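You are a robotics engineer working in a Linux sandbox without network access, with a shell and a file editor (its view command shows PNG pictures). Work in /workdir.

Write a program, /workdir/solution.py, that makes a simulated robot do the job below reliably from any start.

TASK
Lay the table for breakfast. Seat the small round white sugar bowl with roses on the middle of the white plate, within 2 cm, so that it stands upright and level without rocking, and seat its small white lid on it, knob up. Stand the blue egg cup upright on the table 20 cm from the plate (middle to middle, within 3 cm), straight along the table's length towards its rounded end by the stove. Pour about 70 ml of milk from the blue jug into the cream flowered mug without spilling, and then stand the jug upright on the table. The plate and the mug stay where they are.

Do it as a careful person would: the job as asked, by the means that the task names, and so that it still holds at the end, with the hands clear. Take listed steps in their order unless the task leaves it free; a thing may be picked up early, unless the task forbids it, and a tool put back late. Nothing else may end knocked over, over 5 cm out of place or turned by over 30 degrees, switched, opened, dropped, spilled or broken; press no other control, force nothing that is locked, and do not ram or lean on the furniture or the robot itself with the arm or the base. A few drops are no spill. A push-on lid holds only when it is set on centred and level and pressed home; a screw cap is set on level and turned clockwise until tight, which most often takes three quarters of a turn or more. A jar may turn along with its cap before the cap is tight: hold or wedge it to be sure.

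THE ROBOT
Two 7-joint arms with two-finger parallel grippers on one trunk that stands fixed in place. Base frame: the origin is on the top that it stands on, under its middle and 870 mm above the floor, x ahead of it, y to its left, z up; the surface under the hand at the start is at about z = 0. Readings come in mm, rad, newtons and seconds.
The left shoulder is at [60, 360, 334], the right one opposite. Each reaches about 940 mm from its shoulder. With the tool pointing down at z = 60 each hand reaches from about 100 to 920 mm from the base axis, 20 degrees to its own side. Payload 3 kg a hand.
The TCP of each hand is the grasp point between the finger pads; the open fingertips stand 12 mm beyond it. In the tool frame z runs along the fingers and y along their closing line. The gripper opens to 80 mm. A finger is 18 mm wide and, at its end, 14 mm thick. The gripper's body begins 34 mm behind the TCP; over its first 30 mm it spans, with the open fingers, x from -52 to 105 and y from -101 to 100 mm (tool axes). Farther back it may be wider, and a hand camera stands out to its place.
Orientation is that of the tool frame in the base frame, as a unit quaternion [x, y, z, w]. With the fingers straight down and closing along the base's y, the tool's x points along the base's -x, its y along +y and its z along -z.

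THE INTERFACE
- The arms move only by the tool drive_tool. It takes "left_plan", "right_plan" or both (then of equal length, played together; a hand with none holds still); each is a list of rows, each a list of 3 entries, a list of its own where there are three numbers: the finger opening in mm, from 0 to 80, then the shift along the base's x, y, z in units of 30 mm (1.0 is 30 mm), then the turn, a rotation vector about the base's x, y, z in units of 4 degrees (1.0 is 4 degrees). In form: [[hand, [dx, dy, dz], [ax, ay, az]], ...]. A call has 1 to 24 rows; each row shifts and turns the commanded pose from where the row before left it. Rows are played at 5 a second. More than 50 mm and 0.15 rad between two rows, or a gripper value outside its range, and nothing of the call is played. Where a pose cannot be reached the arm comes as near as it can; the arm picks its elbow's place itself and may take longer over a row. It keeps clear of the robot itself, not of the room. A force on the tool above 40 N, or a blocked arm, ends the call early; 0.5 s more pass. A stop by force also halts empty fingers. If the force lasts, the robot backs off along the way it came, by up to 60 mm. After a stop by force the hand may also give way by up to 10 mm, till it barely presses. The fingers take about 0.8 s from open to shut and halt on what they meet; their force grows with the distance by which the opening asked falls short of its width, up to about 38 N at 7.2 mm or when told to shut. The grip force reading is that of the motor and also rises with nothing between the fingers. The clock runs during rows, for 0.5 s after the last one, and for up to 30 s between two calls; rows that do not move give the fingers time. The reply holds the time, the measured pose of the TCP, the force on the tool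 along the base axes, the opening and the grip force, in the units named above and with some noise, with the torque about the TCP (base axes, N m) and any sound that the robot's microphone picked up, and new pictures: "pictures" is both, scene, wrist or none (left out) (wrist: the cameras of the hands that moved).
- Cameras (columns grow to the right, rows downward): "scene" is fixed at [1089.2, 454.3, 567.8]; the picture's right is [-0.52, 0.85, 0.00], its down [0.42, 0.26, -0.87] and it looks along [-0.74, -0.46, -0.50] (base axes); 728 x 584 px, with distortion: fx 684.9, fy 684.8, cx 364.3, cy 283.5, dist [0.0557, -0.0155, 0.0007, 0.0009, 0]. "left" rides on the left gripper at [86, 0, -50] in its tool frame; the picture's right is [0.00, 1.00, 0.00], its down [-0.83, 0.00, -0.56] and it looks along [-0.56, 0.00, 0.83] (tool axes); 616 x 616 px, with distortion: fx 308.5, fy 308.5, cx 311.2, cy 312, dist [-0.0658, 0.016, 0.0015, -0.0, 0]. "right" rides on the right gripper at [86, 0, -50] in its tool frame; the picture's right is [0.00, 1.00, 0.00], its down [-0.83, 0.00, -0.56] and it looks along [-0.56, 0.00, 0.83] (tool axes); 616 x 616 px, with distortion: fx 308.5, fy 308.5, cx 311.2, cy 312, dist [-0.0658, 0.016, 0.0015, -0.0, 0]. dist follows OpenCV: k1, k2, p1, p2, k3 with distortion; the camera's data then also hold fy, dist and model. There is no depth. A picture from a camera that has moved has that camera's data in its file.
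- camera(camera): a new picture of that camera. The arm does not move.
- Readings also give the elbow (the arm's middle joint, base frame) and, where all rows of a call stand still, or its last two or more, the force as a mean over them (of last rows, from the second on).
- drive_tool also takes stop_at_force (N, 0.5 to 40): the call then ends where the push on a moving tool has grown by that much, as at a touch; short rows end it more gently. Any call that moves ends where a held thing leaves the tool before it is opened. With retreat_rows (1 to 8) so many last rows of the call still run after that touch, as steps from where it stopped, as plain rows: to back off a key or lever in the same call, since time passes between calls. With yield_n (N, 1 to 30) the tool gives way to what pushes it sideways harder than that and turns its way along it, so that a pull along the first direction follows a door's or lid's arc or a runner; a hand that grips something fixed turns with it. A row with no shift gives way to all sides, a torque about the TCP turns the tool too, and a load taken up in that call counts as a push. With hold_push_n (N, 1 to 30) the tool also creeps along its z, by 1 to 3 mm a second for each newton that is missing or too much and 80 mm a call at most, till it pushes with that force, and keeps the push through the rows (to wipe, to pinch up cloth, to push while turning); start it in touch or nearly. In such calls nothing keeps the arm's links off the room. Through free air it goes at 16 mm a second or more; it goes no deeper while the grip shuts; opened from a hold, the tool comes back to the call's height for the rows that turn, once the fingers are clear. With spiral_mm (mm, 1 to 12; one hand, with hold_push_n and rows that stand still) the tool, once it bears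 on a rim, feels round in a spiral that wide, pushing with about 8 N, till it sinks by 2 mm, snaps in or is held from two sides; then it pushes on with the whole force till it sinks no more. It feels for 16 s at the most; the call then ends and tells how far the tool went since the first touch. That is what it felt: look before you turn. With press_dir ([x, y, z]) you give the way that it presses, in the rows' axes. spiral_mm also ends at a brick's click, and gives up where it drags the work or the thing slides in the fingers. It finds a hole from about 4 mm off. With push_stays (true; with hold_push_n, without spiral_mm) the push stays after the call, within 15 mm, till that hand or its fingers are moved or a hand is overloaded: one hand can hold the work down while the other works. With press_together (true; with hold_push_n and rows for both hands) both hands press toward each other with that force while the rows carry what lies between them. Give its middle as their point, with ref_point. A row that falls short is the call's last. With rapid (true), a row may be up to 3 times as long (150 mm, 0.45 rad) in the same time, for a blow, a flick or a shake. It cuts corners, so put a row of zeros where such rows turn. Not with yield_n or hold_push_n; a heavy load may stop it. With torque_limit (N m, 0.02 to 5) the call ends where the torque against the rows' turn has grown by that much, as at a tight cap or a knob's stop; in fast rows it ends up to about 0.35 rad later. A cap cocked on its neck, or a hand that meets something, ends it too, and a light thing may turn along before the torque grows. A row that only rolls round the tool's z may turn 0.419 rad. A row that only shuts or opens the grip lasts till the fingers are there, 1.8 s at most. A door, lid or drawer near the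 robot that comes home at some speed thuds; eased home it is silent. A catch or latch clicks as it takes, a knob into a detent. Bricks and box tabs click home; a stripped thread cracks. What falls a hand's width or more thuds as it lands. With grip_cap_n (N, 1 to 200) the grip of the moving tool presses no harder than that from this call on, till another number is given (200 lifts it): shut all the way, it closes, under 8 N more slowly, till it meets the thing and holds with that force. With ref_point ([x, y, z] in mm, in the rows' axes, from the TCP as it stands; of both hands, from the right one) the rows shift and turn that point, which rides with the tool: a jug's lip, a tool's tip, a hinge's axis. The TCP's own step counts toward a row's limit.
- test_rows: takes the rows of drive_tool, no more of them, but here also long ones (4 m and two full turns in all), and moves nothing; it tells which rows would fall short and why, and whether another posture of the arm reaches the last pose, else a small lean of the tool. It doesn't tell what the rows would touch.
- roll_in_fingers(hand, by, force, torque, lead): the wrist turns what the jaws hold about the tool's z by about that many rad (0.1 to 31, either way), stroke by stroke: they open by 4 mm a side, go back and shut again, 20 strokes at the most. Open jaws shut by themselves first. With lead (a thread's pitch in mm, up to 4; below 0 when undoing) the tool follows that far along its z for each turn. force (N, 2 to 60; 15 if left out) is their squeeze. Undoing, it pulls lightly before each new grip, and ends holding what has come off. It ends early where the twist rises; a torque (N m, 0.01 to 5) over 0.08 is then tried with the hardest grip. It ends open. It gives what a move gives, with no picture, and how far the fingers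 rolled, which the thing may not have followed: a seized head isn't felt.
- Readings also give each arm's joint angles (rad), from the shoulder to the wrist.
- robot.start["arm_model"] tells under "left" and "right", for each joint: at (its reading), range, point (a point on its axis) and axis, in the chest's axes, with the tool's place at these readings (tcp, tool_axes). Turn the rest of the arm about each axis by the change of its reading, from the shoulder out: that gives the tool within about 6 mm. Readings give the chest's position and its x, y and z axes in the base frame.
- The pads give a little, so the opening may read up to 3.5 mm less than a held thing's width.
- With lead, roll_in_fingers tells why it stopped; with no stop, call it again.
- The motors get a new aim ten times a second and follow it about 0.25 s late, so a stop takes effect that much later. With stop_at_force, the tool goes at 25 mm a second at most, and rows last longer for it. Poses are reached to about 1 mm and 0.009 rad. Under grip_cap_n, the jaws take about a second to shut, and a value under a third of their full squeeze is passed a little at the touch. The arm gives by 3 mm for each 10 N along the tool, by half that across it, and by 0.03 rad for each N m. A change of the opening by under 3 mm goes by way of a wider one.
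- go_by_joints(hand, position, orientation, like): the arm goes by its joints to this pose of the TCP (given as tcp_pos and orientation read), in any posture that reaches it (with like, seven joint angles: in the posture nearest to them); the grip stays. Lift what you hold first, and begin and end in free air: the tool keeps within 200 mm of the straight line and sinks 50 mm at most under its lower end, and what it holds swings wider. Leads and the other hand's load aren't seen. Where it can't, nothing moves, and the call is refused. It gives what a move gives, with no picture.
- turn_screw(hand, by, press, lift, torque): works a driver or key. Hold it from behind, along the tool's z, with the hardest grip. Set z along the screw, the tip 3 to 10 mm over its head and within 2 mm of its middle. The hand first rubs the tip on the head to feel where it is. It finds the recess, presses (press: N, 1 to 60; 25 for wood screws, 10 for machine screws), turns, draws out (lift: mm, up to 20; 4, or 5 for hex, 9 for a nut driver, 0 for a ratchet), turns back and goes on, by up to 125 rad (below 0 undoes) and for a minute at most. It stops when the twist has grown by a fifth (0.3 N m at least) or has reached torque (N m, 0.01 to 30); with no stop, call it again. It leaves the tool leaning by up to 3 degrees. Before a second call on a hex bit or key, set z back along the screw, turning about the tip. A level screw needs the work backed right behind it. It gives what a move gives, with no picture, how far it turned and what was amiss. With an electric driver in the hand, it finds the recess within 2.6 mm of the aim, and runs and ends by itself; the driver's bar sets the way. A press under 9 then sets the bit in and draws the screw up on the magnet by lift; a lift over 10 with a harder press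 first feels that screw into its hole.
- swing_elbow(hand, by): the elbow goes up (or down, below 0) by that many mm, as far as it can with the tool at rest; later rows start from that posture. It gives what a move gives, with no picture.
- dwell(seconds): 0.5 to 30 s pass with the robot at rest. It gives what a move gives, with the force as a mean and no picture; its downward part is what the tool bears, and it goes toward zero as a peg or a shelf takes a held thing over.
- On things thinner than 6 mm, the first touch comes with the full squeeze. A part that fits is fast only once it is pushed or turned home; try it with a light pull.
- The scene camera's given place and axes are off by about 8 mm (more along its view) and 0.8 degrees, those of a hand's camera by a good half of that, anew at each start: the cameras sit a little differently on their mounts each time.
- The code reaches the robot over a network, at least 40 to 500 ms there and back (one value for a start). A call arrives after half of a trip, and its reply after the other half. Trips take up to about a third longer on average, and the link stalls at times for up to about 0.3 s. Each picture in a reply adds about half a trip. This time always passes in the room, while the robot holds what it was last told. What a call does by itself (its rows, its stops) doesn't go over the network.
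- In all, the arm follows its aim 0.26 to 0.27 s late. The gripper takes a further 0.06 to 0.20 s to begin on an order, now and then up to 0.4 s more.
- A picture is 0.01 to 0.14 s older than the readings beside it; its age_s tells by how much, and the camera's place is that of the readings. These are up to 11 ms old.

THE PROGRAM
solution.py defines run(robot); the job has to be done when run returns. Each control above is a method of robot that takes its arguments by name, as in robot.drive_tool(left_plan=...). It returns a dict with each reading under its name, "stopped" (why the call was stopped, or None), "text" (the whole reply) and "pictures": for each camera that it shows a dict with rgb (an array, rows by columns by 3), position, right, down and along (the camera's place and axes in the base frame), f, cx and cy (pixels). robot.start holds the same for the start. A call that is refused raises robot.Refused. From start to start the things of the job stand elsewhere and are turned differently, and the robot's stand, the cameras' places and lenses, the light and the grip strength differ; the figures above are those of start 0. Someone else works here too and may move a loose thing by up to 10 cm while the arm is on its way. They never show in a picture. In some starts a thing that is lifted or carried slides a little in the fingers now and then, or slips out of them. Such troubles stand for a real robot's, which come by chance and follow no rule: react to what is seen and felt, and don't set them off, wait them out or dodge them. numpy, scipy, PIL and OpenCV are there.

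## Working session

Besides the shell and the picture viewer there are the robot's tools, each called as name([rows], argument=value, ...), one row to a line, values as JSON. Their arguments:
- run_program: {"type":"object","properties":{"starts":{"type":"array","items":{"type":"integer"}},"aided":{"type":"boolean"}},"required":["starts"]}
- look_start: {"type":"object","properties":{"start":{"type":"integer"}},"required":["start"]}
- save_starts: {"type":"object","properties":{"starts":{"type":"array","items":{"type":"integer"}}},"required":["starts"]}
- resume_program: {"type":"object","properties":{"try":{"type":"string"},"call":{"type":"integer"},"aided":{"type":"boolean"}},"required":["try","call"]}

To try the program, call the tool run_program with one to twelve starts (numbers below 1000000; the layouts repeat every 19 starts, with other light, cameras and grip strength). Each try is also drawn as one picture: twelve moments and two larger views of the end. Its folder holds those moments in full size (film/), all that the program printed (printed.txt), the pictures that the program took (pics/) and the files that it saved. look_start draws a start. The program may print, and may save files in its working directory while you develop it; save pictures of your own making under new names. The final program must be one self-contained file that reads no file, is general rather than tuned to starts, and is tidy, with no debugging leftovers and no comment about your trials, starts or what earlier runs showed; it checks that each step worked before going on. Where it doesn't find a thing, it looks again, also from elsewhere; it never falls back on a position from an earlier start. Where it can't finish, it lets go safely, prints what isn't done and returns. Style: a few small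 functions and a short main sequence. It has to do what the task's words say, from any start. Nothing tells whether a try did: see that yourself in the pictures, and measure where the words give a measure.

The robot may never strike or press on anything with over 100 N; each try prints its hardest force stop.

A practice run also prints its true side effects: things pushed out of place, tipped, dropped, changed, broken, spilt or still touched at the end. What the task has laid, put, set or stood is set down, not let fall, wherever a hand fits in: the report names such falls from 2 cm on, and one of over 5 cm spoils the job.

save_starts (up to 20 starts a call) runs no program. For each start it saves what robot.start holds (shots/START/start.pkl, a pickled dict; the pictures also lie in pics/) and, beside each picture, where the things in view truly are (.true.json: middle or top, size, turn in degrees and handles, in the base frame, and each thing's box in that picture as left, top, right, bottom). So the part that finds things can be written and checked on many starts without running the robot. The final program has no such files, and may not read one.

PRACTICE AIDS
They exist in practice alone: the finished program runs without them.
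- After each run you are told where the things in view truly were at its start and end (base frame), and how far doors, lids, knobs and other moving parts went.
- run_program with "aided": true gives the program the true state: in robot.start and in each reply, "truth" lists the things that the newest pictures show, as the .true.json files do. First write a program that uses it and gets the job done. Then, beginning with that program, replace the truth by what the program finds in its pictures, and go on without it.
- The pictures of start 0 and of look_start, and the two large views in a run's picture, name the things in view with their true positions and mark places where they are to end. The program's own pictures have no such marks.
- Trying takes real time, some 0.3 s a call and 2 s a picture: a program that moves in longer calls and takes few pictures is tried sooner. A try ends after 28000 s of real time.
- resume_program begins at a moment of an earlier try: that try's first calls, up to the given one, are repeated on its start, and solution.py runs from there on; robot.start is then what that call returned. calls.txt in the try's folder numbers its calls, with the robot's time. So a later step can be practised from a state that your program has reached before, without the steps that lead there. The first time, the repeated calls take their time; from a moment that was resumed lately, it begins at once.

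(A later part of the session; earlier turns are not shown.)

```bash
cd /workdir; cat src/a_motion.py
```

```text
"""Lay the table for breakfast: bowl on the plate, lid on the bowl, egg cup beside the plate, milk in the mug.

Lengths are in mm and angles in degrees. A pose is a 4 x 4 matrix in the base frame. A thing's pose lies under
its upright axis, with x towards the jug's spout, the mug's handle or one of the bowl's handles.
"""
from collections import namedtuple
from itertools import product

import cv2
import numpy as np
from scipy.optimize import least_squares
from scipy.spatial.transform import Rotation as Rot, Slerp

# Radius and height of the rim that the cameras look for, then of the room that the thing takes up.
Shape = namedtuple('Shape', 'rim_r rim_z radius height')
SHAPES = {'plate': Shape(97, 19.5, 100, 20), 'bowl': Shape(36.6, 78.2, 55, 78), 'lid': Shape(39.1, 5.9, 40, 42),
          'cup': Shape(24.5, 61.5, 26, 62), 'jug': Shape(33, 100, 42, 100), 'mug': Shape(36, 64, 37, 64)}
# Height of the pads' middle on the thing, the opening that they come with, and the width that they then hold.
Hold = namedtuple('Hold', 'z opening least most')
HOLDS = {'bowl': Hold(62.5, 80, 65, 78), 'lid': Hold(38, 36, 1.5, 19), 'cup': Hold(46.5, 80, 42, 54),
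         'jug': Hold(84, 80, 55, 70), 'jug wall': Hold(82, 24, 2.5, 10)}
PLATE_WELL, LID_SEAT, JUG_LIP, CUP_DISTANCE = 6, 75, (41, 0, 100), 200
CARRY_HEIGHT, CLEAR_HEIGHT, HOVER = 140, 210, 75
MILK_ML, NEWTONS_PER_ML, ML_PER_DEGREE = 70, 0.0101, 5

# The hand and wrist as balls in the tool frame (x, y, z, radius).
HAND = np.array([(0, y, -64, 32) for y in (-72, -36, 0, 36, 72)]
                + [(80, 0, -58, 28), (-32, 0, -56, 24), (0, 0, -120, 55), (0, 0, -180, 60), (0, 0, -240, 60)])
# The pole between the arms as upright cylinders (x, y, radius, bottom, top).
POLE = [(-12, 0, 50, 0, 125), (30, 0, 32, 80, 120)] + [(-0.18 * z, 0, 26, z - 40, z + 40) for z in range(160, 800, 80)]


class Setback(Exception):
    """A step did not go as it should."""


def frame(x=0, y=0, z=0, yaw=0, tilt=0):
    """The pose that is shifted, turned about z and then tilted about its own y."""
    pose = np.eye(4)
    pose[:3, :3] = Rot.from_euler('ZY', [yaw, tilt], degrees=True).as_matrix()
    pose[:3, 3] = x, y, z
    return pose


def raised(pose, by):
    return frame(z=by) @ pose


def heading(pose):
    return np.degrees(np.arctan2(pose[1, 0], pose[0, 0]))


def steps_between(poses):
    """The shifts and the turns (rotation vectors) from each pose to the next."""
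    poses = np.asarray(poses)
    turns = Rot.from_matrix(poses[1:, :3, :3] @ poses[:-1, :3, :3].transpose(0, 2, 1))
    return np.diff(poses[:, :3, 3], axis=0), turns.as_rotvec(degrees=True)


def eased(poses, step, turn):
    """Poses at most a step and a turn apart along the given ones, starting and ending slowly."""
    poses = np.asarray(poses)
    shifts, turns = (np.linalg.norm(part, axis=1) for part in steps_between(poses))
    marks = np.r_[0, np.cumsum(np.maximum(shifts / step, turns / turn) + 1e-6)]
    times = np.cumsum([0, 1 / 3, 2 / 3] + [1] * int(marks[-1] - 1) + [2 / 3, 1 / 3])
    times = np.minimum(times / times[-1], 1) * marks[-1]
    path = np.tile(np.eye(4), (len(times), 1, 1))
    path[:, :3, :3] = Slerp(marks, Rot.from_matrix(poses[:, :3, :3]))(times).as_matrix()
    path[:, :3, 3] = np.transpose([np.interp(times, marks, poses[:, axis, 3]) for axis in range(3)])
    return path


class Chain:
    """The kinematics of one arm, for many postures at once."""

    def __init__(self, model, chest):
        self.at, self.axes = np.array(model['at']), np.array(model['axis'])
        self.points, self.tcp = np.add(model['point'], chest), np.add(model['tcp'], chest)
        self.tool = np.transpose(model['tool_axes'])
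        self.low, self.high = np.transpose(model['range'])
        self.low[3] = 0.5  # short of a straight elbow
        self.shoulder = self.points[0]

    def forward(self, joints):
        turn, shift, points, axes = np.tile(np.eye(3), (len(joints), 1, 1)), 0, [], []
        for angle, point, axis in zip((joints - self.at).T[..., None, None], self.points, self.axes):
            points.append(turn @ point + shift)
            axes.append(turn @ axis)
            cross = np.cross(np.eye(3), axis)
            turn = turn @ (np.eye(3) + np.sin(angle) * cross + (1 - np.cos(angle)) * (cross @ cross))
            shift = points[-1] - turn @ point
        return turn @ self.tcp + shift, turn @ self.tool, np.stack(points, 1), np.stack(axes, 1)

    def elbow_up(self, poses):
        """Plain postures from which to solve for the poses."""
        wrist = poses[:, :3, 3] - 210 * poses[:, :3, 2] - self.shoulder
        bearing, sense = np.arctan2(wrist[:, 1], wrist[:, 0]), self.axes[0, 2]
        roll = sense * (bearing - np.arctan2(-poses[:, 0, 1], poses[:, 1, 1]))
        middle = (self.low[6] + self.high[6]) / 2
        joints = np.tile([0, 0, 0, 2.1, 0, 1.2, 0], (len(poses), 1))
        joints[:, 0], joints[:, 6] = sense * bearing, (roll - middle + np.pi) % (2 * np.pi) + middle - np.pi
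        return joints

    def solve(self, poses, joints, rounds):
        """Joint angles for the poses, the joints' places, and the margin (rad) to the limits, below 0 if out of reach."""
        for left in range(rounds, 0, -1):
            tcp, tool, points, axes = self.forward(joints)
            twist = np.cross(tool, poses[:, :3, :3], axis=1).sum(2) / 2
            error = np.c_[(poses[:, :3, 3] - tcp) / 300, twist]
            rates = np.concatenate([np.cross(axes, tcp[:, None] - points) / 300, axes], 2)
            offset = (2 * joints - self.low - self.high) / (self.high - self.low)
            drift = -(0.3 * offset ** 7 + joints * [0, 0, 0.15, 0, 0.05, 0, 0]) * (left > 3)
            need = error - np.einsum('nji,nj->ni', rates, drift)
            damped = rates.transpose(0, 2, 1) @ rates + 1e-3 * np.eye(6)
            change = drift + (rates @ np.linalg.solve(damped, need[..., None]))[..., 0]
            change /= np.maximum(1, abs(change).max(1, keepdims=True) / 0.4)
            joints = np.clip(joints + change, self.low, self.high)
        margin = np.minimum(joints - self.low, self.high - joints).min(1)
        return joints, points, np.where(np.linalg.norm(error, axis=1) < 0.01, margin, -1)


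class Arm:
    """One arm with its fingers and camera."""

    def __init__(self, robot, side):
        self.robot, self.side, self.reply = robot, side, robot.start
        self.chain = Chain(robot.start['arm_model'][side], robot.start['chest position'])
        self.outward = np.sign(self.chain.shoulder[1])
        self.opening = 80
        self.mount = np.zeros(3)

    def read(self, name):
        return self.reply[f'{self.side}_{name}']

    @property
    def pose(self):
        pose = frame(*self.read('tcp_pos'))
        pose[:3, :3] = Rot.from_quat(self.read('orientation')).as_matrix()
        return pose

    def plan(self, poses):
        return [[self.opening, list(shift / 30), list(turn / 4)] for shift, turn in zip(*steps_between(poses))]

    def drive(self, rows, **options):
        self.reply = self.robot.drive_tool(**{f'{self.side}_plan': rows}, **options)
        return self.reply['stopped']

    def travel(self, poses, step, turn, **options):
        """Go along the poses and tell why the arm stopped, if it did."""
        path = eased([self.pose, *poses], step, turn)
        for first in range(0, len(path) - 1, 24):
            part = path[first:first + 25]
            if self.drive(self.plan(part), **options):
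                return self.reply['stopped']
            shift, twist = steps_between([self.pose, part[-1]])
            if np.linalg.norm(shift) > 8 or np.linalg.norm(twist) > 3:
                return 'it fell short'
        return None

    def move(self, *poses, step=30, turn=6):
        why = self.travel(poses, step, turn)
        if why:
            raise Setback(f'the {self.side} arm stopped: {why}')

    def touch(self, pose, force):
        """Go slowly towards the pose till the hand meets something; tell how far above the pose it ended."""
        why = self.travel([pose], 20, 4, stop_at_force=force)
        if why and 'as was asked' not in why:
            raise Setback(f'the {self.side} arm stopped: {why}')
        return self.pose[2, 3] - pose[2, 3]

    def can_follow(self, poses):
        reply = self.robot.test_rows(**{f'{self.side}_plan': self.plan([self.pose, *poses])})
        return not any('fall short' in key for key in reply)

    def jump(self, pose):
        """Go through free air to the pose, with the elbow up."""
        joints = self.chain.solve(pose[None], self.chain.elbow_up(pose[None]), 40)[0][0]
        self.reply = self.robot.go_by_joints(hand=self.side, position=list(pose[:3, 3]), like=list(joints),
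                                             orientation=list(Rot.from_matrix(pose[:3, :3]).as_quat()))
        if self.reply['stopped']:
            raise Setback(f'the {self.side} arm stopped: {self.reply["stopped"]}')

    def park(self):
        pose = frame(330, 400 * self.outward, 620, 90 * self.outward, 195)
        if np.linalg.norm(self.pose - pose) > 5:
            self.jump(pose)

    def fingers(self, opening, **options):
        self.opening = opening
        self.drive([[opening, [0, 0, 0], [0, 0, 0]]], **options)

    def holds(self, name):
        return self.opening == 0 and HOLDS[name].least < self.read('width') < HOLDS[name].most

    def weigh(self, seconds):
        self.reply = self.robot.dwell(seconds=seconds)
        return -self.read('mean force')[2]

    def picture(self, tag=''):
        return self.robot.camera(camera=self.side)['pictures'][self.side]
```

```bash
cd /workdir; cat src/b_plan.py
```

```text
def grasps(hold):
    """The ways to take a hold, as tool poses in the thing's frame, each with a cost."""
    if hold == 'jug wall':  # beside the handle, with the hand leaning back from the mug
        ways = [(29, 140 * side, 90 * side + flip, -20 if flip else 20, flip / 600) for side, flip in product((1, -1), (0, 180))]
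    else:  # from two sides, clear of any handles
        offs = {'bowl': (0, 25, -25, 50, -50), 'jug': (0, 30, -30)}.get(hold, range(0, 180, 30))
        ways = [(0, 0, half + off, lean, abs(off) / 200 * (hold in ('bowl', 'jug')))
                for half, off, lean in product((0, 180), offs, (0, 15, -15, 25, -25, 33, -33))]
    return [(frame(yaw=bearing) @ frame(radius, 0, HOLDS[hold].z, spin, 180 + lean) @ frame(z=-3.5), cost + (lean / 55) ** 2)
            for radius, bearing, spin, lean, cost in ways]


def carry(start, place, height, turn, bend):
    """A thing's poses from over where it stands to a height over a place, turning and bending away from the robot."""
    shares = np.linspace(0, 1, 5)
    points = np.linspace([*start[:2, 3], CARRY_HEIGHT], [*place[:2], height], len(shares))
    points[:, 0] += bend * np.sin(np.pi * shares)
    return [frame(*point, heading(start) + turn * share) for point, share in zip(points, shares)]


def put_route(start, goal, turn, bend):
    way = carry(start, goal, max(CARRY_HEIGHT, goal[2] + HOVER), turn, bend)
    return way + [frame(*goal, heading(way[-1]))]


def pouring_pose(mug, yaw, tilt):
    """The jug's pose at a tilt, with its lip just before the mug's middle and lower the more it tilts."""
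    height = np.interp(tilt, [0, 15, 30, 50], [CARRY_HEIGHT + 100, 190, 135, 94])
    return frame(*mug[:2], height, yaw) @ frame(-8, tilt=tilt) @ frame(*np.negative(JUG_LIP))


def pour_route(start, mug, turn, bend):
    tilts = [pouring_pose(mug, heading(start) + turn, tilt) for tilt in (0, 15, 30, 50, 65, 80)]
    return carry(start, tilts[0][:3, 3], CARRY_HEIGHT, turn, bend) + tilts[1:]


def cylinders(things):
    """The room that the things take up, as upright cylinders (x, y, radius, bottom, top)."""
    bodies = [(*pose[:2, 3], SHAPES[name].radius, 0, pose[2, 3] + SHAPES[name].height) for name, pose in things.items()]
    handles = [(*(things[name] @ (x, 0, 0, 1))[:2], 22, 0, top)
               for name, x, top in (('jug', -54, 93), ('mug', 54, 60)) if name in things]
    return bodies + handles


def gap(centres, radii, obstacles):
    """For each set of balls, the least distance to the upright cylinders."""
    x, y, radius, bottom, top = np.transpose(obstacles)
    beside = np.hypot(centres[..., :1] - x, centres[..., 1:2] - y) - radius
    off = np.maximum(centres[..., 2:] - top, bottom - centres[..., 2:])
    return (np.hypot(np.maximum(beside, 0), np.maximum(off, 0)).min(2) - radii).min(1)


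def ease(arm, paths, opening, things, wall):
    """How easily the arm follows each path of tool poses: 1 with room to spare, 0 or less if it cannot."""
    fingers = [(0, side * (opening / 2 + out), z, 12) for side in (1, -1) for out, z in ((5, 0), (16, -22))]
    balls = np.r_[HAND, fingers]
    x, y, z = arm.chain.shoulder
    body = POLE + [(x, -y, 70, 0, 750), (x + 33, -y * 0.82, 60, z - 60, z + 60), (x - 70, -y, 80, 0, 120), (x - 70, y, 80, 0, 120)]
    score, alive, joints = np.ones(len(paths)), np.arange(len(paths)), arm.chain.elbow_up(paths[:, 0])
    for index in range(paths.shape[1]):
        poses = paths[alive, index]
        joints, points, margin = arm.chain.solve(poses, joints, 10 if index else 20)
        hand = balls[:, :3] @ poses[:, :3, :3].transpose(0, 2, 1) + poses[:, None, :3, 3]
        centres = np.concatenate([hand, np.linspace(points[:, 3], points[:, 5], 5, axis=1)], 1)
        radii = np.r_[balls[:, 3], [62] * 5]
        room = np.min([gap(centres, radii, cylinders(things)), (centres[..., 2] + 5 - radii).min(1),
                       (wall[2] - centres[..., :2] @ wall[:2] - radii).min(1)], axis=0)
        near_self = np.min([gap(centres, radii, body), gap(hand, balls[:, 3], [(x, y, 70, 0, z)]),
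                            np.hypot(points[:, 5, 0] - x, points[:, 5, 1] - y) - 175], axis=0)
        score[alive] = np.min([score[alive], (margin + 0.02) / 0.2, room / 25, (near_self + 10) / 45], axis=0)
        alive, joints = alive[score[alive] > 0], joints[score[alive] > 0]
    return score


Plan = namedtuple('Plan', 'score arm grasp turn bend goal')


def over(poses):
    """Where the tool starts and ends a reach for a thing: drawn back along the fingers, then above all things."""
    poses = poses @ frame(z=-HOVER)
    poses[..., 2, 3] = np.maximum(poses[..., 2, 3], CLEAR_HEIGHT)
    return poses


def plans(arms, name, goals, things, wall, pouring=False):
    """For each arm and grasp the easiest way to take a thing to one of the goals, the best first."""
    start, others = things[name], {other: pose for other, pose in things.items() if other != name}
    route, hold = (pour_route, 'jug wall') if pouring else (put_route, name)
    ways = list(product(range(-180, 181, 15 if pouring else 45), (0, 130), goals))
    routes = np.array([[start, *route(start, goal, turn, bend)] for turn, bend, goal in ways])
    holds, found = grasps(hold), []
    paths = np.concatenate([routes @ grasp for grasp, _ in holds])
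    paths = np.concatenate([over(paths[:, :1]), paths], axis=1)
    for arm in arms:
        scores = ease(arm, paths, HOLDS[hold].opening, others, wall).reshape(len(holds), len(ways))
        scores = np.where(scores > 0, scores - [abs(turn) / 1500 + bend / 2000 for turn, bend, _ in ways], -np.inf)
        found += [Plan(row.max() - cost, arm, grasp, *ways[row.argmax()])
                  for row, (grasp, cost) in zip(scores, holds) if np.isfinite(row.max())]
    return sorted(found, key=lambda plan: -plan.score)
```

```bash
cd /workdir; cat src/d_job.py; cat dev/aid.py; cat dev/logs.py; cat dev/lay.py; cat dev/plan_test.py
```

```text
class Table:
    """The two arms and what they know of the table."""

    def __init__(self, robot):
        self.robot, self.arms = robot, [Arm(robot, 'left'), Arm(robot, 'right')]
        self.things, self.to_round_end, self.wall = {}, None, None
        self.full_weight, self.poured = None, 0
        self.held = None

    def survey(self, shift):
        """Look the table over from above with both hands."""
        pictures = []
        for arm in self.arms:
            arm.park()
        for arm in self.arms:
            own = [arm.picture()]
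            for x, y, z, yaw, lean in SURVEY:
                arm.jump(frame(x + shift, (y - shift) * arm.outward, z, yaw * arm.outward, 180 + lean))
                own.append(arm.picture())
            arm.park()
            pictures += own
        if self.wall is None:
            self.to_round_end, self.wall = find_ends(pictures)
        self.things = find_things(pictures)
        missing = [name for name in SHAPES if name not in self.things]
        if missing:
            raise Setback(f'not seen: {", ".join(missing)}')

    def look(self, arm, name):
        """Find a thing exactly, near where it is thought to be."""
        pose = locate(arm.picture(name), name, self.things[name])
        if pose is None or np.linalg.norm((pose - self.things[name])[:3, 3]) > 15:
            raise Setback(f'the {name} is not where it was')
        self.things[name] = pose
        return pose

    def free_spots(self, name, near):
        """Clear places on the table from which an arm has an easy way to a point."""
        shoulder = min((arm.chain.shoulder[:2] for arm in self.arms), key=lambda at: abs(np.hypot(*(near[:2] - at)) - 450))
        others = cylinders({other: pose for other, pose in self.things.items() if other != name})
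        spots = np.array(list(product(range(200, 481, 40), range(-520, 521, 40), [0])))
        spots = spots[(gap(spots[:, None], 0, others) > 110) & (spots[:, :2] @ self.wall[:2] < self.wall[2] - 280)]
        spots = spots[np.argsort(abs(np.hypot(*(spots[:, :2] - shoulder).T) - 470))]
        return [spot for index, spot in enumerate(spots[:12]) if np.all(np.hypot(*(spots[:index] - spot)[:, :2].T) > 100)][:3]

    def reach(self, name, options, route):
        """Bring a hand over a thing by the first plan that the arm can follow to its end, and return that plan."""
        start = self.things[name]
        for plan in options[:12]:
            path = np.array([start, *route(start, plan.goal, plan.turn, plan.bend)]) @ plan.grasp
            for arm in self.arms:
                if arm is not plan.arm:
                    arm.park()
            try:
                plan.arm.jump(over(path[0]))
            except self.robot.Refused:
                continue
            if plan.arm.can_follow(path):
                return plan
        return None

    def pick(self, name, plan, hold):
        """Look closely, take the thing and lift it."""
        arm, grasp = plan.arm, plan.grasp
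        arm.opening = HOLDS[hold].opening
        arm.move(self.things[name] @ grasp @ frame(z=-HOVER))
        start = self.look(arm, name)
        arm.move(start @ grasp @ frame(z=-45))
        if arm.touch(start @ grasp, 4) > 3:
            raise Setback(f'the fingers met something over the {name}')
        arm.fingers(0, grip_cap_n=22)
        if not arm.holds(hold):
            raise Setback(f'the fingers did not close on the {name} as they should')
        self.held = Held(arm, hold, [start @ grasp])
        self.take_along([raised(start, 15) @ grasp], step=8)
        return start

    def take_along(self, poses, step=20, turn=5):
        arm, hold, trail = self.held
        arm.move(*poses, step=step, turn=turn)
        trail.extend(poses)
        arm.picture('held ' + hold)
        if not arm.holds(hold):
            raise Setback('the fingers lost their hold')

    def set_down(self, pose):
        """Lower what is held till it stands, let go and draw back."""
        arm, hold, _ = self.held
        high = arm.touch(raised(pose, -10), 2.5) - 10
        print('   contact', hold, round(high, 1))
        if not -8 < high < 8:
            raise Setback(f'the {hold} came to rest {high:.0f} mm off its height')
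        self.held = None
        arm.fingers(HOLDS[hold].opening)
        arm.move(arm.pose @ frame(z=-HOVER), step=20)

    def let_go(self):
        """After a setback, put back what is held and draw the hands up."""
        if self.held and self.held.arm.holds(self.held.hold):
            arm, _, trail = self.held
            arm.move(*trail[:0:-1], step=20, turn=5)
            self.set_down(trail[0])
        self.held = None
        for arm in self.arms:
            if arm.pose[2, 3] < CLEAR_HEIGHT - 5:
                arm.opening = max(arm.opening, 24)
                arm.move(over(arm.pose))
            arm.fingers(80)

    def put(self, name, goals, onto=None):
        """Move a thing to one of the goals; one that lies on another thing is looked at again before setting down."""
        options = plans(self.arms, name, goals, self.things, self.wall)
        plan = self.reach(name, options, put_route)
        if not plan:
            raise Setback(f'no arm can take the {name} there')
        arm, goal = plan.arm, np.array(plan.goal, float)
        *way, end = put_route(self.pick(name, plan, name), goal, plan.turn, plan.bend)
        self.take_along(np.array(way) @ plan.grasp)
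        if onto:
            end[:2, 3] = self.look(arm, onto)[:2, 3]
        self.take_along([raised(end, 35) @ plan.grasp])
        self.set_down(end @ plan.grasp)
        self.things[name] = end
        self.look(arm, name)
        arm.move(over(arm.pose))
        arm.fingers(80)

    def pour(self):
        mug = self.things['mug'][:3, 3]
        options = plans(self.arms, 'jug', [mug], self.things, self.wall, pouring=True)
        plan = self.reach('jug', [plan for plan in options if plan.score > 0.3], pour_route)
        if not plan:
            self.put('jug', self.free_spots('jug', mug))
            plan = self.reach('jug', plans(self.arms, 'jug', [mug], self.things, self.wall, pouring=True), pour_route)
        if not plan:
            raise Setback('no arm can pour from the jug')
        self.pourer = plan.arm
        arm, start = plan.arm, self.pick('jug', plan, 'jug wall')
        way = np.array(pour_route(start, mug, plan.turn, plan.bend)[:5]) @ plan.grasp
        self.take_along(way)
        mug, yaw = self.look(arm, 'mug')[:3, 3], heading(start) + plan.turn
        self.full_weight = self.full_weight or arm.weigh(30)
        tilt = 36
        self.take_along([pouring_pose(mug, yaw, part) @ plan.grasp for part in (15, 30, tilt)], step=10, turn=3)
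        while self.poured < MILK_ML - 3 and tilt < 90:
            tilt += np.clip(0.7 * (MILK_ML - self.poured) / ML_PER_DEGREE, 0.8, 4)
            arm.move(pouring_pose(mug, yaw, tilt) @ plan.grasp, step=8, turn=1.5)
            self.held.trail.append(pouring_pose(mug, yaw, tilt) @ plan.grasp)
            self.poured = (self.full_weight - arm.weigh(3 if self.poured < 30 else 20)) / NEWTONS_PER_ML
            print('   tilt', round(tilt, 1), round(self.poured, 1))
        arm.picture('poured')
        back = self.held.trail[7:5:-1]
        arm.move(*self.held.trail[:5:-1], step=12, turn=4)
        del self.held.trail[7:]
        print('   after', (self.full_weight - arm.weigh(20)) / NEWTONS_PER_ML, 'full', self.full_weight)
        self.let_go()


Held = namedtuple('Held', 'arm hold trail')
SURVEY = [(390, 410, 420, 0, 26), (380, 130, 420, 0, 26)]


def goals(table):
    """Where the bowl, the lid and the egg cup belong, and how near they must be."""
    plate, bowl = table.things['plate'][:3, 3], table.things['bowl'][:3, 3]
    return [('bowl', plate + (0, 0, PLATE_WELL), 'plate', 14), ('lid', bowl + (0, 0, LID_SEAT), 'bowl', 8),
            ('cup', plate + CUP_DISTANCE * np.r_[table.to_round_end, 0], None, 18)]


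def misplaced(table):
    return [(name, goal, onto) for name, goal, onto, near in goals(table)
            if np.linalg.norm(table.things[name][:3, 3] - goal) > near]


def run(robot):
    table = Table(robot)
    for attempt in range(6):
        try:
            table.survey(attempt % 3 * 25)
            if not misplaced(table) and table.poured > MILK_ML - 8:
                print('The table is laid.')
                arm, mug = table.pourer, table.things['mug']
                try:
                    az = np.degrees(np.arctan2(*(mug[:2, 3] - arm.chain.shoulder[:2])[::-1]))
                    arm.jump(frame(*mug[:2, 3], 210, az) @ frame(40, tilt=200)); arm.picture('milk')
                except Exception as e: print(e)
                return
            while misplaced(table):
                name, goal, onto = misplaced(table)[0]
                table.put(name, [goal], onto)
            if table.poured <= MILK_ML - 8:
                table.pour()
        except (Setback, robot.Refused) as why:
            print('Setback:', why)
            table.let_go()
    print('Not done')


# ---- development aids ----
import pickle, time, traceback
NAMES={'rose sugar bowl': 'bowl', 'sugar bowl lid': 'lid', 'egg cup': 'cup', 'milk jug': 'jug', 'flowered mug': 'mug', 'side plate': 'plate', 'work table': 'table'}
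LOG=[]
def parse(lst):
    T={}
    for t in lst or []:
        k=NAMES.get(t['name'])
        if k is None: continue
        c=t.get('centre',t.get('top')); z=t['foot_top_z'][0] if 'foot_top_z' in t else 0
        P=frame(c[0],c[1],z,t['yaw'])
        if k=='jug': P=P@frame(-16.5,0,0,180)
        if k=='mug': P=P@frame(-19.5)
        T[k]=P
    return T
def _picture(self, tag=''):
    r=self.robot.camera(camera=self.side); pic=r['pictures'][self.side]; pic['truth']=r.get('truth')
    e=dict(pic); e['rgb']=cv2.imencode('.png',pic['rgb'])[1]
    LOG.append(dict(tag=tag,side=self.side,pic=e,pose=self.pose,width=self.read('width'),time=self.reply['time']))
    if tag.startswith('held') and pic['truth']:
        name=tag.split()[1]; t=[t for t in pic['truth'] if NAMES.get(t['name'])==name and 'centre' in t]
        if t: print('   held',name,'in tool',np.round((np.linalg.inv(self.pose)@np.r_[t[0]['centre'],1])[:3],1),'tilt',t[0]['tilt'],'yaw',round(t[0]['yaw']-heading(self.pose))%360,'w',self.read('width'),'z',round(self.pose[2,3]))
    return pic
Arm.picture=_picture
_reach=Table.reach
def reach(self,name,options,route):
    p=_reach(self,name,options,route)
    print(name,route.__name__,'t',self.arms[0].reply['time'],self.arms[1].reply['time'],'options',len(options),'->',p and (f"#{[o is p for o in options].index(True)} {p.arm.side} score {p.score:.2f} lean {np.degrees(np.arccos(-p.grasp[2,2])):.0f} spin {heading(p.grasp):.0f} turn {p.turn} bend {p.bend} goal {np.round(p.goal)}"))
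    return p
Table.reach=reach
_fingers=Arm.fingers
def fingers(self,opening,**kw):
    _fingers(self,opening,**kw)
    if opening==0: print('   grip',self.read('width'),self.read('grasp_force'),self.read('contact_force'),self.reply['stopped'])
Arm.fingers=fingers
if USE_TRUTH:
    def find_things(pictures):
        T={}
        for p in pictures: T.update(parse(p['truth']))
        T.pop('table',None); return T
    def find_ends(pictures):
        t=[parse(p['truth'])['table'] for p in pictures if 'table' in parse(p['truth'])][0]
        d=np.array([0,np.sign(t[0,0])]); return d,np.r_[-d,-d@t[:2,3]+750]
    def locate(pic,name,guess):
        P=parse(pic['truth']).get(name)
        if P is None: print('   no truth for',name); return guess
        if name in('lid','cup','plate'): P=frame(*P[:3,3],heading(guess))
        return P
_run=run
def run(robot):
    try: _run(robot)
    except Exception: print(traceback.format_exc())
    pickle.dump(LOG,open('log.pkl','wb'))
import pickle, cv2, glob, numpy as np
def load(run):
    d=glob.glob(f'/workdir/runs/{run}*')[0]
    L=pickle.load(open(d+'/log.pkl','rb'))
    for e in L: e['pic']['rgb']=cv2.imdecode(e['pic']['rgb'],1)
    return L
if __name__=='__main__':
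    import sys
    from mont import mont
    L=load(sys.argv[1]); idx=eval(sys.argv[2]) if len(sys.argv)>2 else range(len(L))
    ims=[]
    for i in idx:
        if i>=len(L): break
        im=L[i]['pic']['rgb'][:,:,::-1].copy(); cv2.putText(im,f"{i} {L[i]['tag']} {L[i]['side'][0]}",(5,30),0,1,(0,160,0),2); ims.append(im)
    cv2.imwrite('/workdir/dev/show.png',mont(ims,int(sys.argv[3]) if len(sys.argv)>3 else 7,float(sys.argv[4]) if len(sys.argv)>4 else .45))
import pickle, json, numpy as np
NAMES={'rose sugar bowl': 'bowl', 'sugar bowl lid': 'lid', 'egg cup': 'cup', 'milk jug': 'jug', 'flowered mug': 'mug', 'side plate': 'plate', 'work table': 'table'}
def parse(lst, frame):
    T={}
    for t in lst:
        k=NAMES.get(t['name'])
        if k is None: continue
        c=t.get('centre',t.get('top')); yaw=t['yaw']; z=t['foot_top_z'][0] if 'foot_top_z' in t else 0
        P=frame(c[0],c[1],z,yaw)
        if k=='jug': P=P@frame(-16.5,0,0,180)
        if k=='mug': P=P@frame(-19.5)
        T[k]=P
    return T
def layout(s, frame):
    T={}
    for c in ['scene','left','right']:
        T.update(parse(json.load(open(f'shots/{s}/pics/000_{c}.true.json'))['things'],frame))
    return T
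import sys,time; sys.path.insert(0,'dev')
exec(open('src/a_motion.py').read()+open('src/b_plan.py').read())
from lay import *
class R: pass
TAB={11:110,16:-40}
def desc(P):
    z=P.grasp[:3,2]; return f"{P.arm.side[0]} lean{np.degrees(np.arccos(-z[2])):.0f} t{P.turn} b{P.bend} {P.score:.2f}"
for s in eval(sys.argv[1]):
    r=R(); r.start=pickle.load(open(f'shots/{s}/start.pkl','rb'))
    arms=[Arm(r,'left'),Arm(r,'right')]
    T=layout(s,frame); tab=T.pop('table',None); ty=tab[1,3] if tab is not None else TAB[s]
    sg=1 if s in (6,8,15) else -1
    wall=np.array([0,-sg,-sg*ty+600+150])
    out=[]; t0=time.time()
    p=T['plate'][:3,3]
    for name,goal,pour in [('bowl',[p[0],p[1],6],0),('lid',[p[0],p[1],81],0),('cup',[p[0],p[1]+sg*200,0],0),('jug',T['mug'][:3,3],1)]:
        P=plans(arms,name,[goal],T,wall,bool(pour))
        out.append(f"{name} "+(desc(P[0])+f' ({len(P)})' if P else 'NONE'))
        if pour and (not P or P[0].score<.4):
            P=plans(arms,name,[[450,y,0] for y in (-300,0,300)],T,wall); out.append('relay '+(desc(P[0])+f' ({len(P)})' if P else 'NONE'))
        if not pour: T[name]=frame(*goal)
    print(s,' | '.join(out),round(time.time()-t0,1))
```

```bash
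cd /workdir; cat dev/vis0.py dev/t1.py dev/why.py dev/tab.py; cat runs/021_start29/printed.txt; sed -n 100,115p runs/021_start29/calls.txt | cut -c1-400; ls runs/021_start29
```

```text
import numpy as np, cv2, pickle
from scipy.spatial.transform import Rotation as Rot
from scipy.optimize import least_squares
from scipy.ndimage import map_coordinates
def project(pic, pts, off=np.zeros(6)):
    A=np.array([pic['right'],pic['down'],pic['along']])
    q=Rot.from_rotvec(off[3:]*0.001).apply(((np.asarray(pts,float)-pic['position'])@A.T-off[:3]).reshape(-1,3)).reshape(np.shape(pts))
    x,y=q[...,0]/q[...,2],q[...,1]/q[...,2]
    k1,k2,p1,p2,k3=pic['dist']; r2=x*x+y*y; g=1+r2*(k1+r2*(k2+r2*k3))
    return np.stack([pic['cx']+pic['f']*(x*g+2*p1*x*y+p2*(r2+2*x*x)),pic['cy']+pic['fy']*(y*g+p1*(r2+2*y*y)+2*p2*x*y)],-1)
def ring(c,r,z,n=90):
    a=np.linspace(0,2*np.pi,n,endpoint=False)
    r=np.asarray(r,float)[...,None]
    return np.stack([c[0]+r*np.cos(a),c[1]+r*np.sin(a),z+0*r*a],-1)
def sample(im,uv):
    return cv2.remap(im,uv[...,0].astype(np.float32),uv[...,1].astype(np.float32),cv2.INTER_CUBIC)
def polar(pic,c,r,z,off,w=6,n=180):
    rs=np.arange(r-w,r+w+.01,.25)
    uv=project(pic,ring(c,rs,z,n),off)
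    return rs,sample(pic['rgb'].astype(np.float32),uv)
def overlay(pic,c,prof,off,half=90,k=5,extra=None):
    u=project(pic,np.array([c[0],c[1],np.mean([z for r,z in prof])]),off)
    M=np.array([[k,0,k*(half-u[0])],[0,k,k*(half-u[1])]])
    im=cv2.warpAffine(pic['rgb'][:,:,::-1],M,(2*half*k,2*half*k),flags=cv2.INTER_CUBIC)
    for r,z in prof:
        for p in project(pic,ring(c,r,z,72),off):
            q=M@np.r_[p,1]; cv2.circle(im,(int(round(q[0])),int(round(q[1]))),1,(0,200,0),-1)
    if extra is not None:
        for p in project(pic,extra,off):
            q=M@np.r_[p,1]; cv2.circle(im,(int(round(q[0])),int(round(q[1]))),2,(0,0,255),-1)
    return im
def edges(pic,c,r,z,off,w):
    rs,P=polar(pic,c,r,z,off,w,120)
    P=cv2.GaussianBlur(P,(0,0),sigmaX=1,sigmaY=1.5)
    G=np.linalg.norm(np.gradient(P,axis=0),axis=2)
    i=G[1:-1].argmax(0)+1; a=np.linspace(0,2*np.pi,120,endpoint=False)
    pts=np.c_[c[0]+rs[i]*np.cos(a),c[1]+rs[i]*np.sin(a),z+0*a]
    return project(pic,pts,off),G.max(0)
def unproject(pic,uv,z,off):
    K=np.array([[pic['f'],0,pic['cx']],[0,pic['fy'],pic['cy']],[0,0,1]])
    xy=cv2.undistortPoints(uv.reshape(-1,1,2).astype(float),K,np.array(pic['dist'],float)).reshape(-1,2)
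    A=np.array([pic['right'],pic['down'],pic['along']])
    d=Rot.from_rotvec(-off[3:]*.001).apply(np.c_[xy,np.ones(len(xy))])@A
    o=pic['position']+off[:3]@A
    return o+d*((z-o[2])/d[:,2:])
import sys; sys.path.insert(0,'dev')
from vis0 import *; from mont import mont
L=pickle.load(open('runs/003_start0/log.pkl','rb'))
C={'bowl':[330,-481],'lid':[364,-340],'plate':[332,-149]}
RZ={'bowl':[38,77.],'lid':[40,4.],'plate':[99.5,19.5]}
names=list(C); use=[0,1,2,3,5,6,7,8,10,11,12]
x=np.r_[np.zeros(6),np.ravel([C[k]+RZ[k] for k in names])]; x0=x.copy()
for w in [6,4,3,2,1.5,1.5]:
    E=[]
    for i in use:
        j=6+4*names.index(L[i]['tag']); E.append((L[i]['pic'],j,edges(L[i]['pic'],x[j:j+2],x[j+2],x[j+3],x[:6],w)[0]))
    def res(x):
        return np.concatenate([np.linalg.norm(unproject(p,uv,x[j+3],x[:6])[:,:2]-x[j:j+2],axis=1)-x[j+2] for p,j,uv in E]+[x[:6]*.02,[(x[9]-77)*3,(x[17]-19.5)*3]])
    s=least_squares(res,x,loss='cauchy',f_scale=.5); x=s.x
    print(w,np.round(x,1),np.median(abs(s.fun)))
np.save('dev/off_r0.npy',x)
prof=[(38,77),(35,68),(35,60),(39,48),(44,37),(47,26),(44,15),(35,8)]
ims=[overlay(L[i]['pic'],x[6:8],prof,x[:6],90,4) for i in (3,4)]
ims+=[overlay(L[i]['pic'],x[10:12],[(x[12],x[13]),(2,30),(0,42)],x[:6],60,6) for i in (8,)]
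cv2.imwrite('dev/show.png',mont(ims,3,.85))
import sys,time; sys.path.insert(0,'dev')
exec(open('src/a_motion.py').read()+open('src/b_plan.py').read())
from lay import *
class R: pass
s=14
r=R(); r.start=pickle.load(open(f'shots/{s}/start.pkl','rb'))
arm=Arm(r,'right'); T=layout(s,frame); T.pop('table'); start=T.pop('jug')
x, y, z = arm.chain.shoulder
balls = np.r_[HAND]
for spin,lean in [(30,-33),(0,-33),(210,33),(30,-25)]:
  G=frame(0,0,84,spin,180+lean)@frame(z=-3.5)
  for bend in (130,):
    path=tool_path(np.array([start,*put_route(start,[450,0,0],0,bend)]),G)
    joints=arm.chain.elbow_up(path[:1]); print(spin,lean)
    for P in path:
        poses=P[None]
        joints, points, margin = arm.chain.solve(poses, joints, 20)
        hand = balls[:, :3] @ poses[:, :3, :3].transpose(0, 2, 1) + poses[:, None, :3, 3]
        fore=np.linspace(points[:, 3], points[:, 5], 5, axis=1)
        print(np.round(P[:3,3]),np.round(joints[0],1),np.round(margin,2),'pole',np.round([gap(hand,balls[:,3],POLE)[0],gap(fore,62,POLE)[0]]),'base',[round(gap(hand,balls[:,3],[b])[0]) for b in [(x, -y, 70, 0, 750), (x, -y * 0.8, 60, z - 60, z + 60), (x - 70, -y, 80, 0, 120)]],np.round(points[0,5]))
import pickle, json, numpy as np
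for s in range(19):
    d=pickle.load(open(f'shots/{s}/start.pkl','rb'))
    T={}
    for c in ['scene','left','right']:
        for t in json.load(open(f'shots/{s}/pics/000_{c}.true.json'))['things']:
            if 'centre' in t: T[t['name']]=t
            elif t['name']=='work table': T['table']=t
    print(s,'L',d['left_tcp_pos'],'R',d['right_tcp_pos'],'cam',d['pictures']['scene']['position'],d['pictures']['scene']['f'],d['pictures']['left']['f'],d['pictures']['left']['rgb'].shape)
    print('    ',' | '.join(f"{k.split()[-1]} {t.get('centre',t.get('top'))[0]:.0f},{t.get('centre',t.get('top'))[1]:.0f},{t.get('centre',t.get('top'))[2]:.0f} y{t['yaw']:.0f}" for k,t in sorted(T.items())))
    if s in (0,1,2,3): print('    ',[(k,t['size']) for k,t in T.items()])
bowl put_route t 27.6 21.6 options 13 -> #0 left score 0.19 lean 33 spin -155 turn 0 bend 0 goal [291.  54.   6.]
   grip 75.8 22.6 [0.7, -1.4, 2.8] None
   held bowl in tool [13.3  0.4 24.4] tilt 1 yaw 155 w 75.8 z 80
   held bowl in tool [13.   0.6 24. ] tilt 1 yaw 155 w 75.8 z 204
   held bowl in tool [12.4  1.1 26.4] tilt 2 yaw 151 w 74.3 z 107
   contact bowl 2.7
lid put_route t 63.9 21.6 options 108 -> #0 left score 1.00 lean 0 spin 180 turn 0 bend 0 goal [290.  53.  81.]
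   grip 0.1 18.6 [0.2, 0.8, -0.5] None
Setback: the fingers did not close on the lid as they should
lid put_route t 88.8 103.1 options 100 -> #0 right score 1.00 lean 0 spin -120 turn 0 bend 0 goal [290.  53.  81.]
   grip 15.1 22.8 [-0.1, 0.4, 0.7] None
   held lid in tool [-0.5 -0.5 18.9] tilt 1 yaw 120 w 15.1 z 56
   held lid in tool [-0.6 -0.9 18.9] tilt 0 yaw 120 w 15.1 z 199
   held lid in tool [-0.3 -0.5 19.1] tilt 0 yaw 124 w 14.8 z 156
   contact lid -1.8
cup put_route t 142.4 139.2 options 156 -> #0 left score 1.00 lean 0 spin 180 turn 0 bend 0 goal [ 291. -146.    0.]
   grip 48.7 22.6 [-0.1, 0.5, 0.0] None
   held cup in tool [ 1.2 -0.2 19.3] tilt 1 yaw 180 w 48.7 z 64
   held cup in tool [ 1.1  0.  18.1] tilt 0 yaw 180 w 48.7 z 190
   held cup in tool [ 1.1 -0.3 18.3] tilt 0 yaw 180 w 48.7 z 84
   contact cup -0.4
jug pour_route t 173.7 139.2 options 4 -> #0 left score 0.87 lean 20 spin -50 turn 0 bend 0 goal [537. 153.   0.]
   grip 6.5 23.4 [1.5, -0.9, 1.3] None
   held jug in tool [-22.  -13.4  29.3] tilt 1 yaw 229 w 6.5 z 100
Setback: the left arm stopped: stopped in row 10 (left hand): the held thing left the tool; the commanded pose is now the measured one
jug pour_route t 210.7 206.9 options 4 -> #0 left score 0.87 lean 20 spin -50 turn 0 bend 0 goal [537. 153.   0.]
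Setback: the fingers met something over the jug
jug pour_route t 243.9 240.5 options 4 -> #0 left score 0.87 lean 20 spin -50 turn 0 bend 0 goal [537. 153.   0.]
Setback: the fingers met something over the jug
jug pour_route t 277.3 273.6 options 4 -> #0 left score 0.87 lean 20 spin -50 turn 0 bend 0 goal [537. 153.   0.]
Setback: the fingers met something over the jug
jug pour_route t 312.2 308.7 options 4 -> #0 left score 0.87 lean 20 spin -50 turn 0 bend 0 goal [537. 153.   0.]
Setback: the fingers met something over the jug
Not done
100 173.7 s go_by_joints
101 173.9 s test_rows
102 175.4 s drive_tool
103 175.6 s camera
104 177.3 s drive_tool
105 179.9 s drive_tool
106 181.0 s drive_tool
107 182.5 s drive_tool
108 182.7 s camera
109 185.5 s drive_tool
110 187.1 s drive_tool
111 188.0 s drive_tool
112 190.2 s go_by_joints
113 190.4 s camera
114 193.3 s go_by_joints
115 193.5 s camera
calls.txt
film
film.png
log.pkl
pics
printed.txt
solution.py
```

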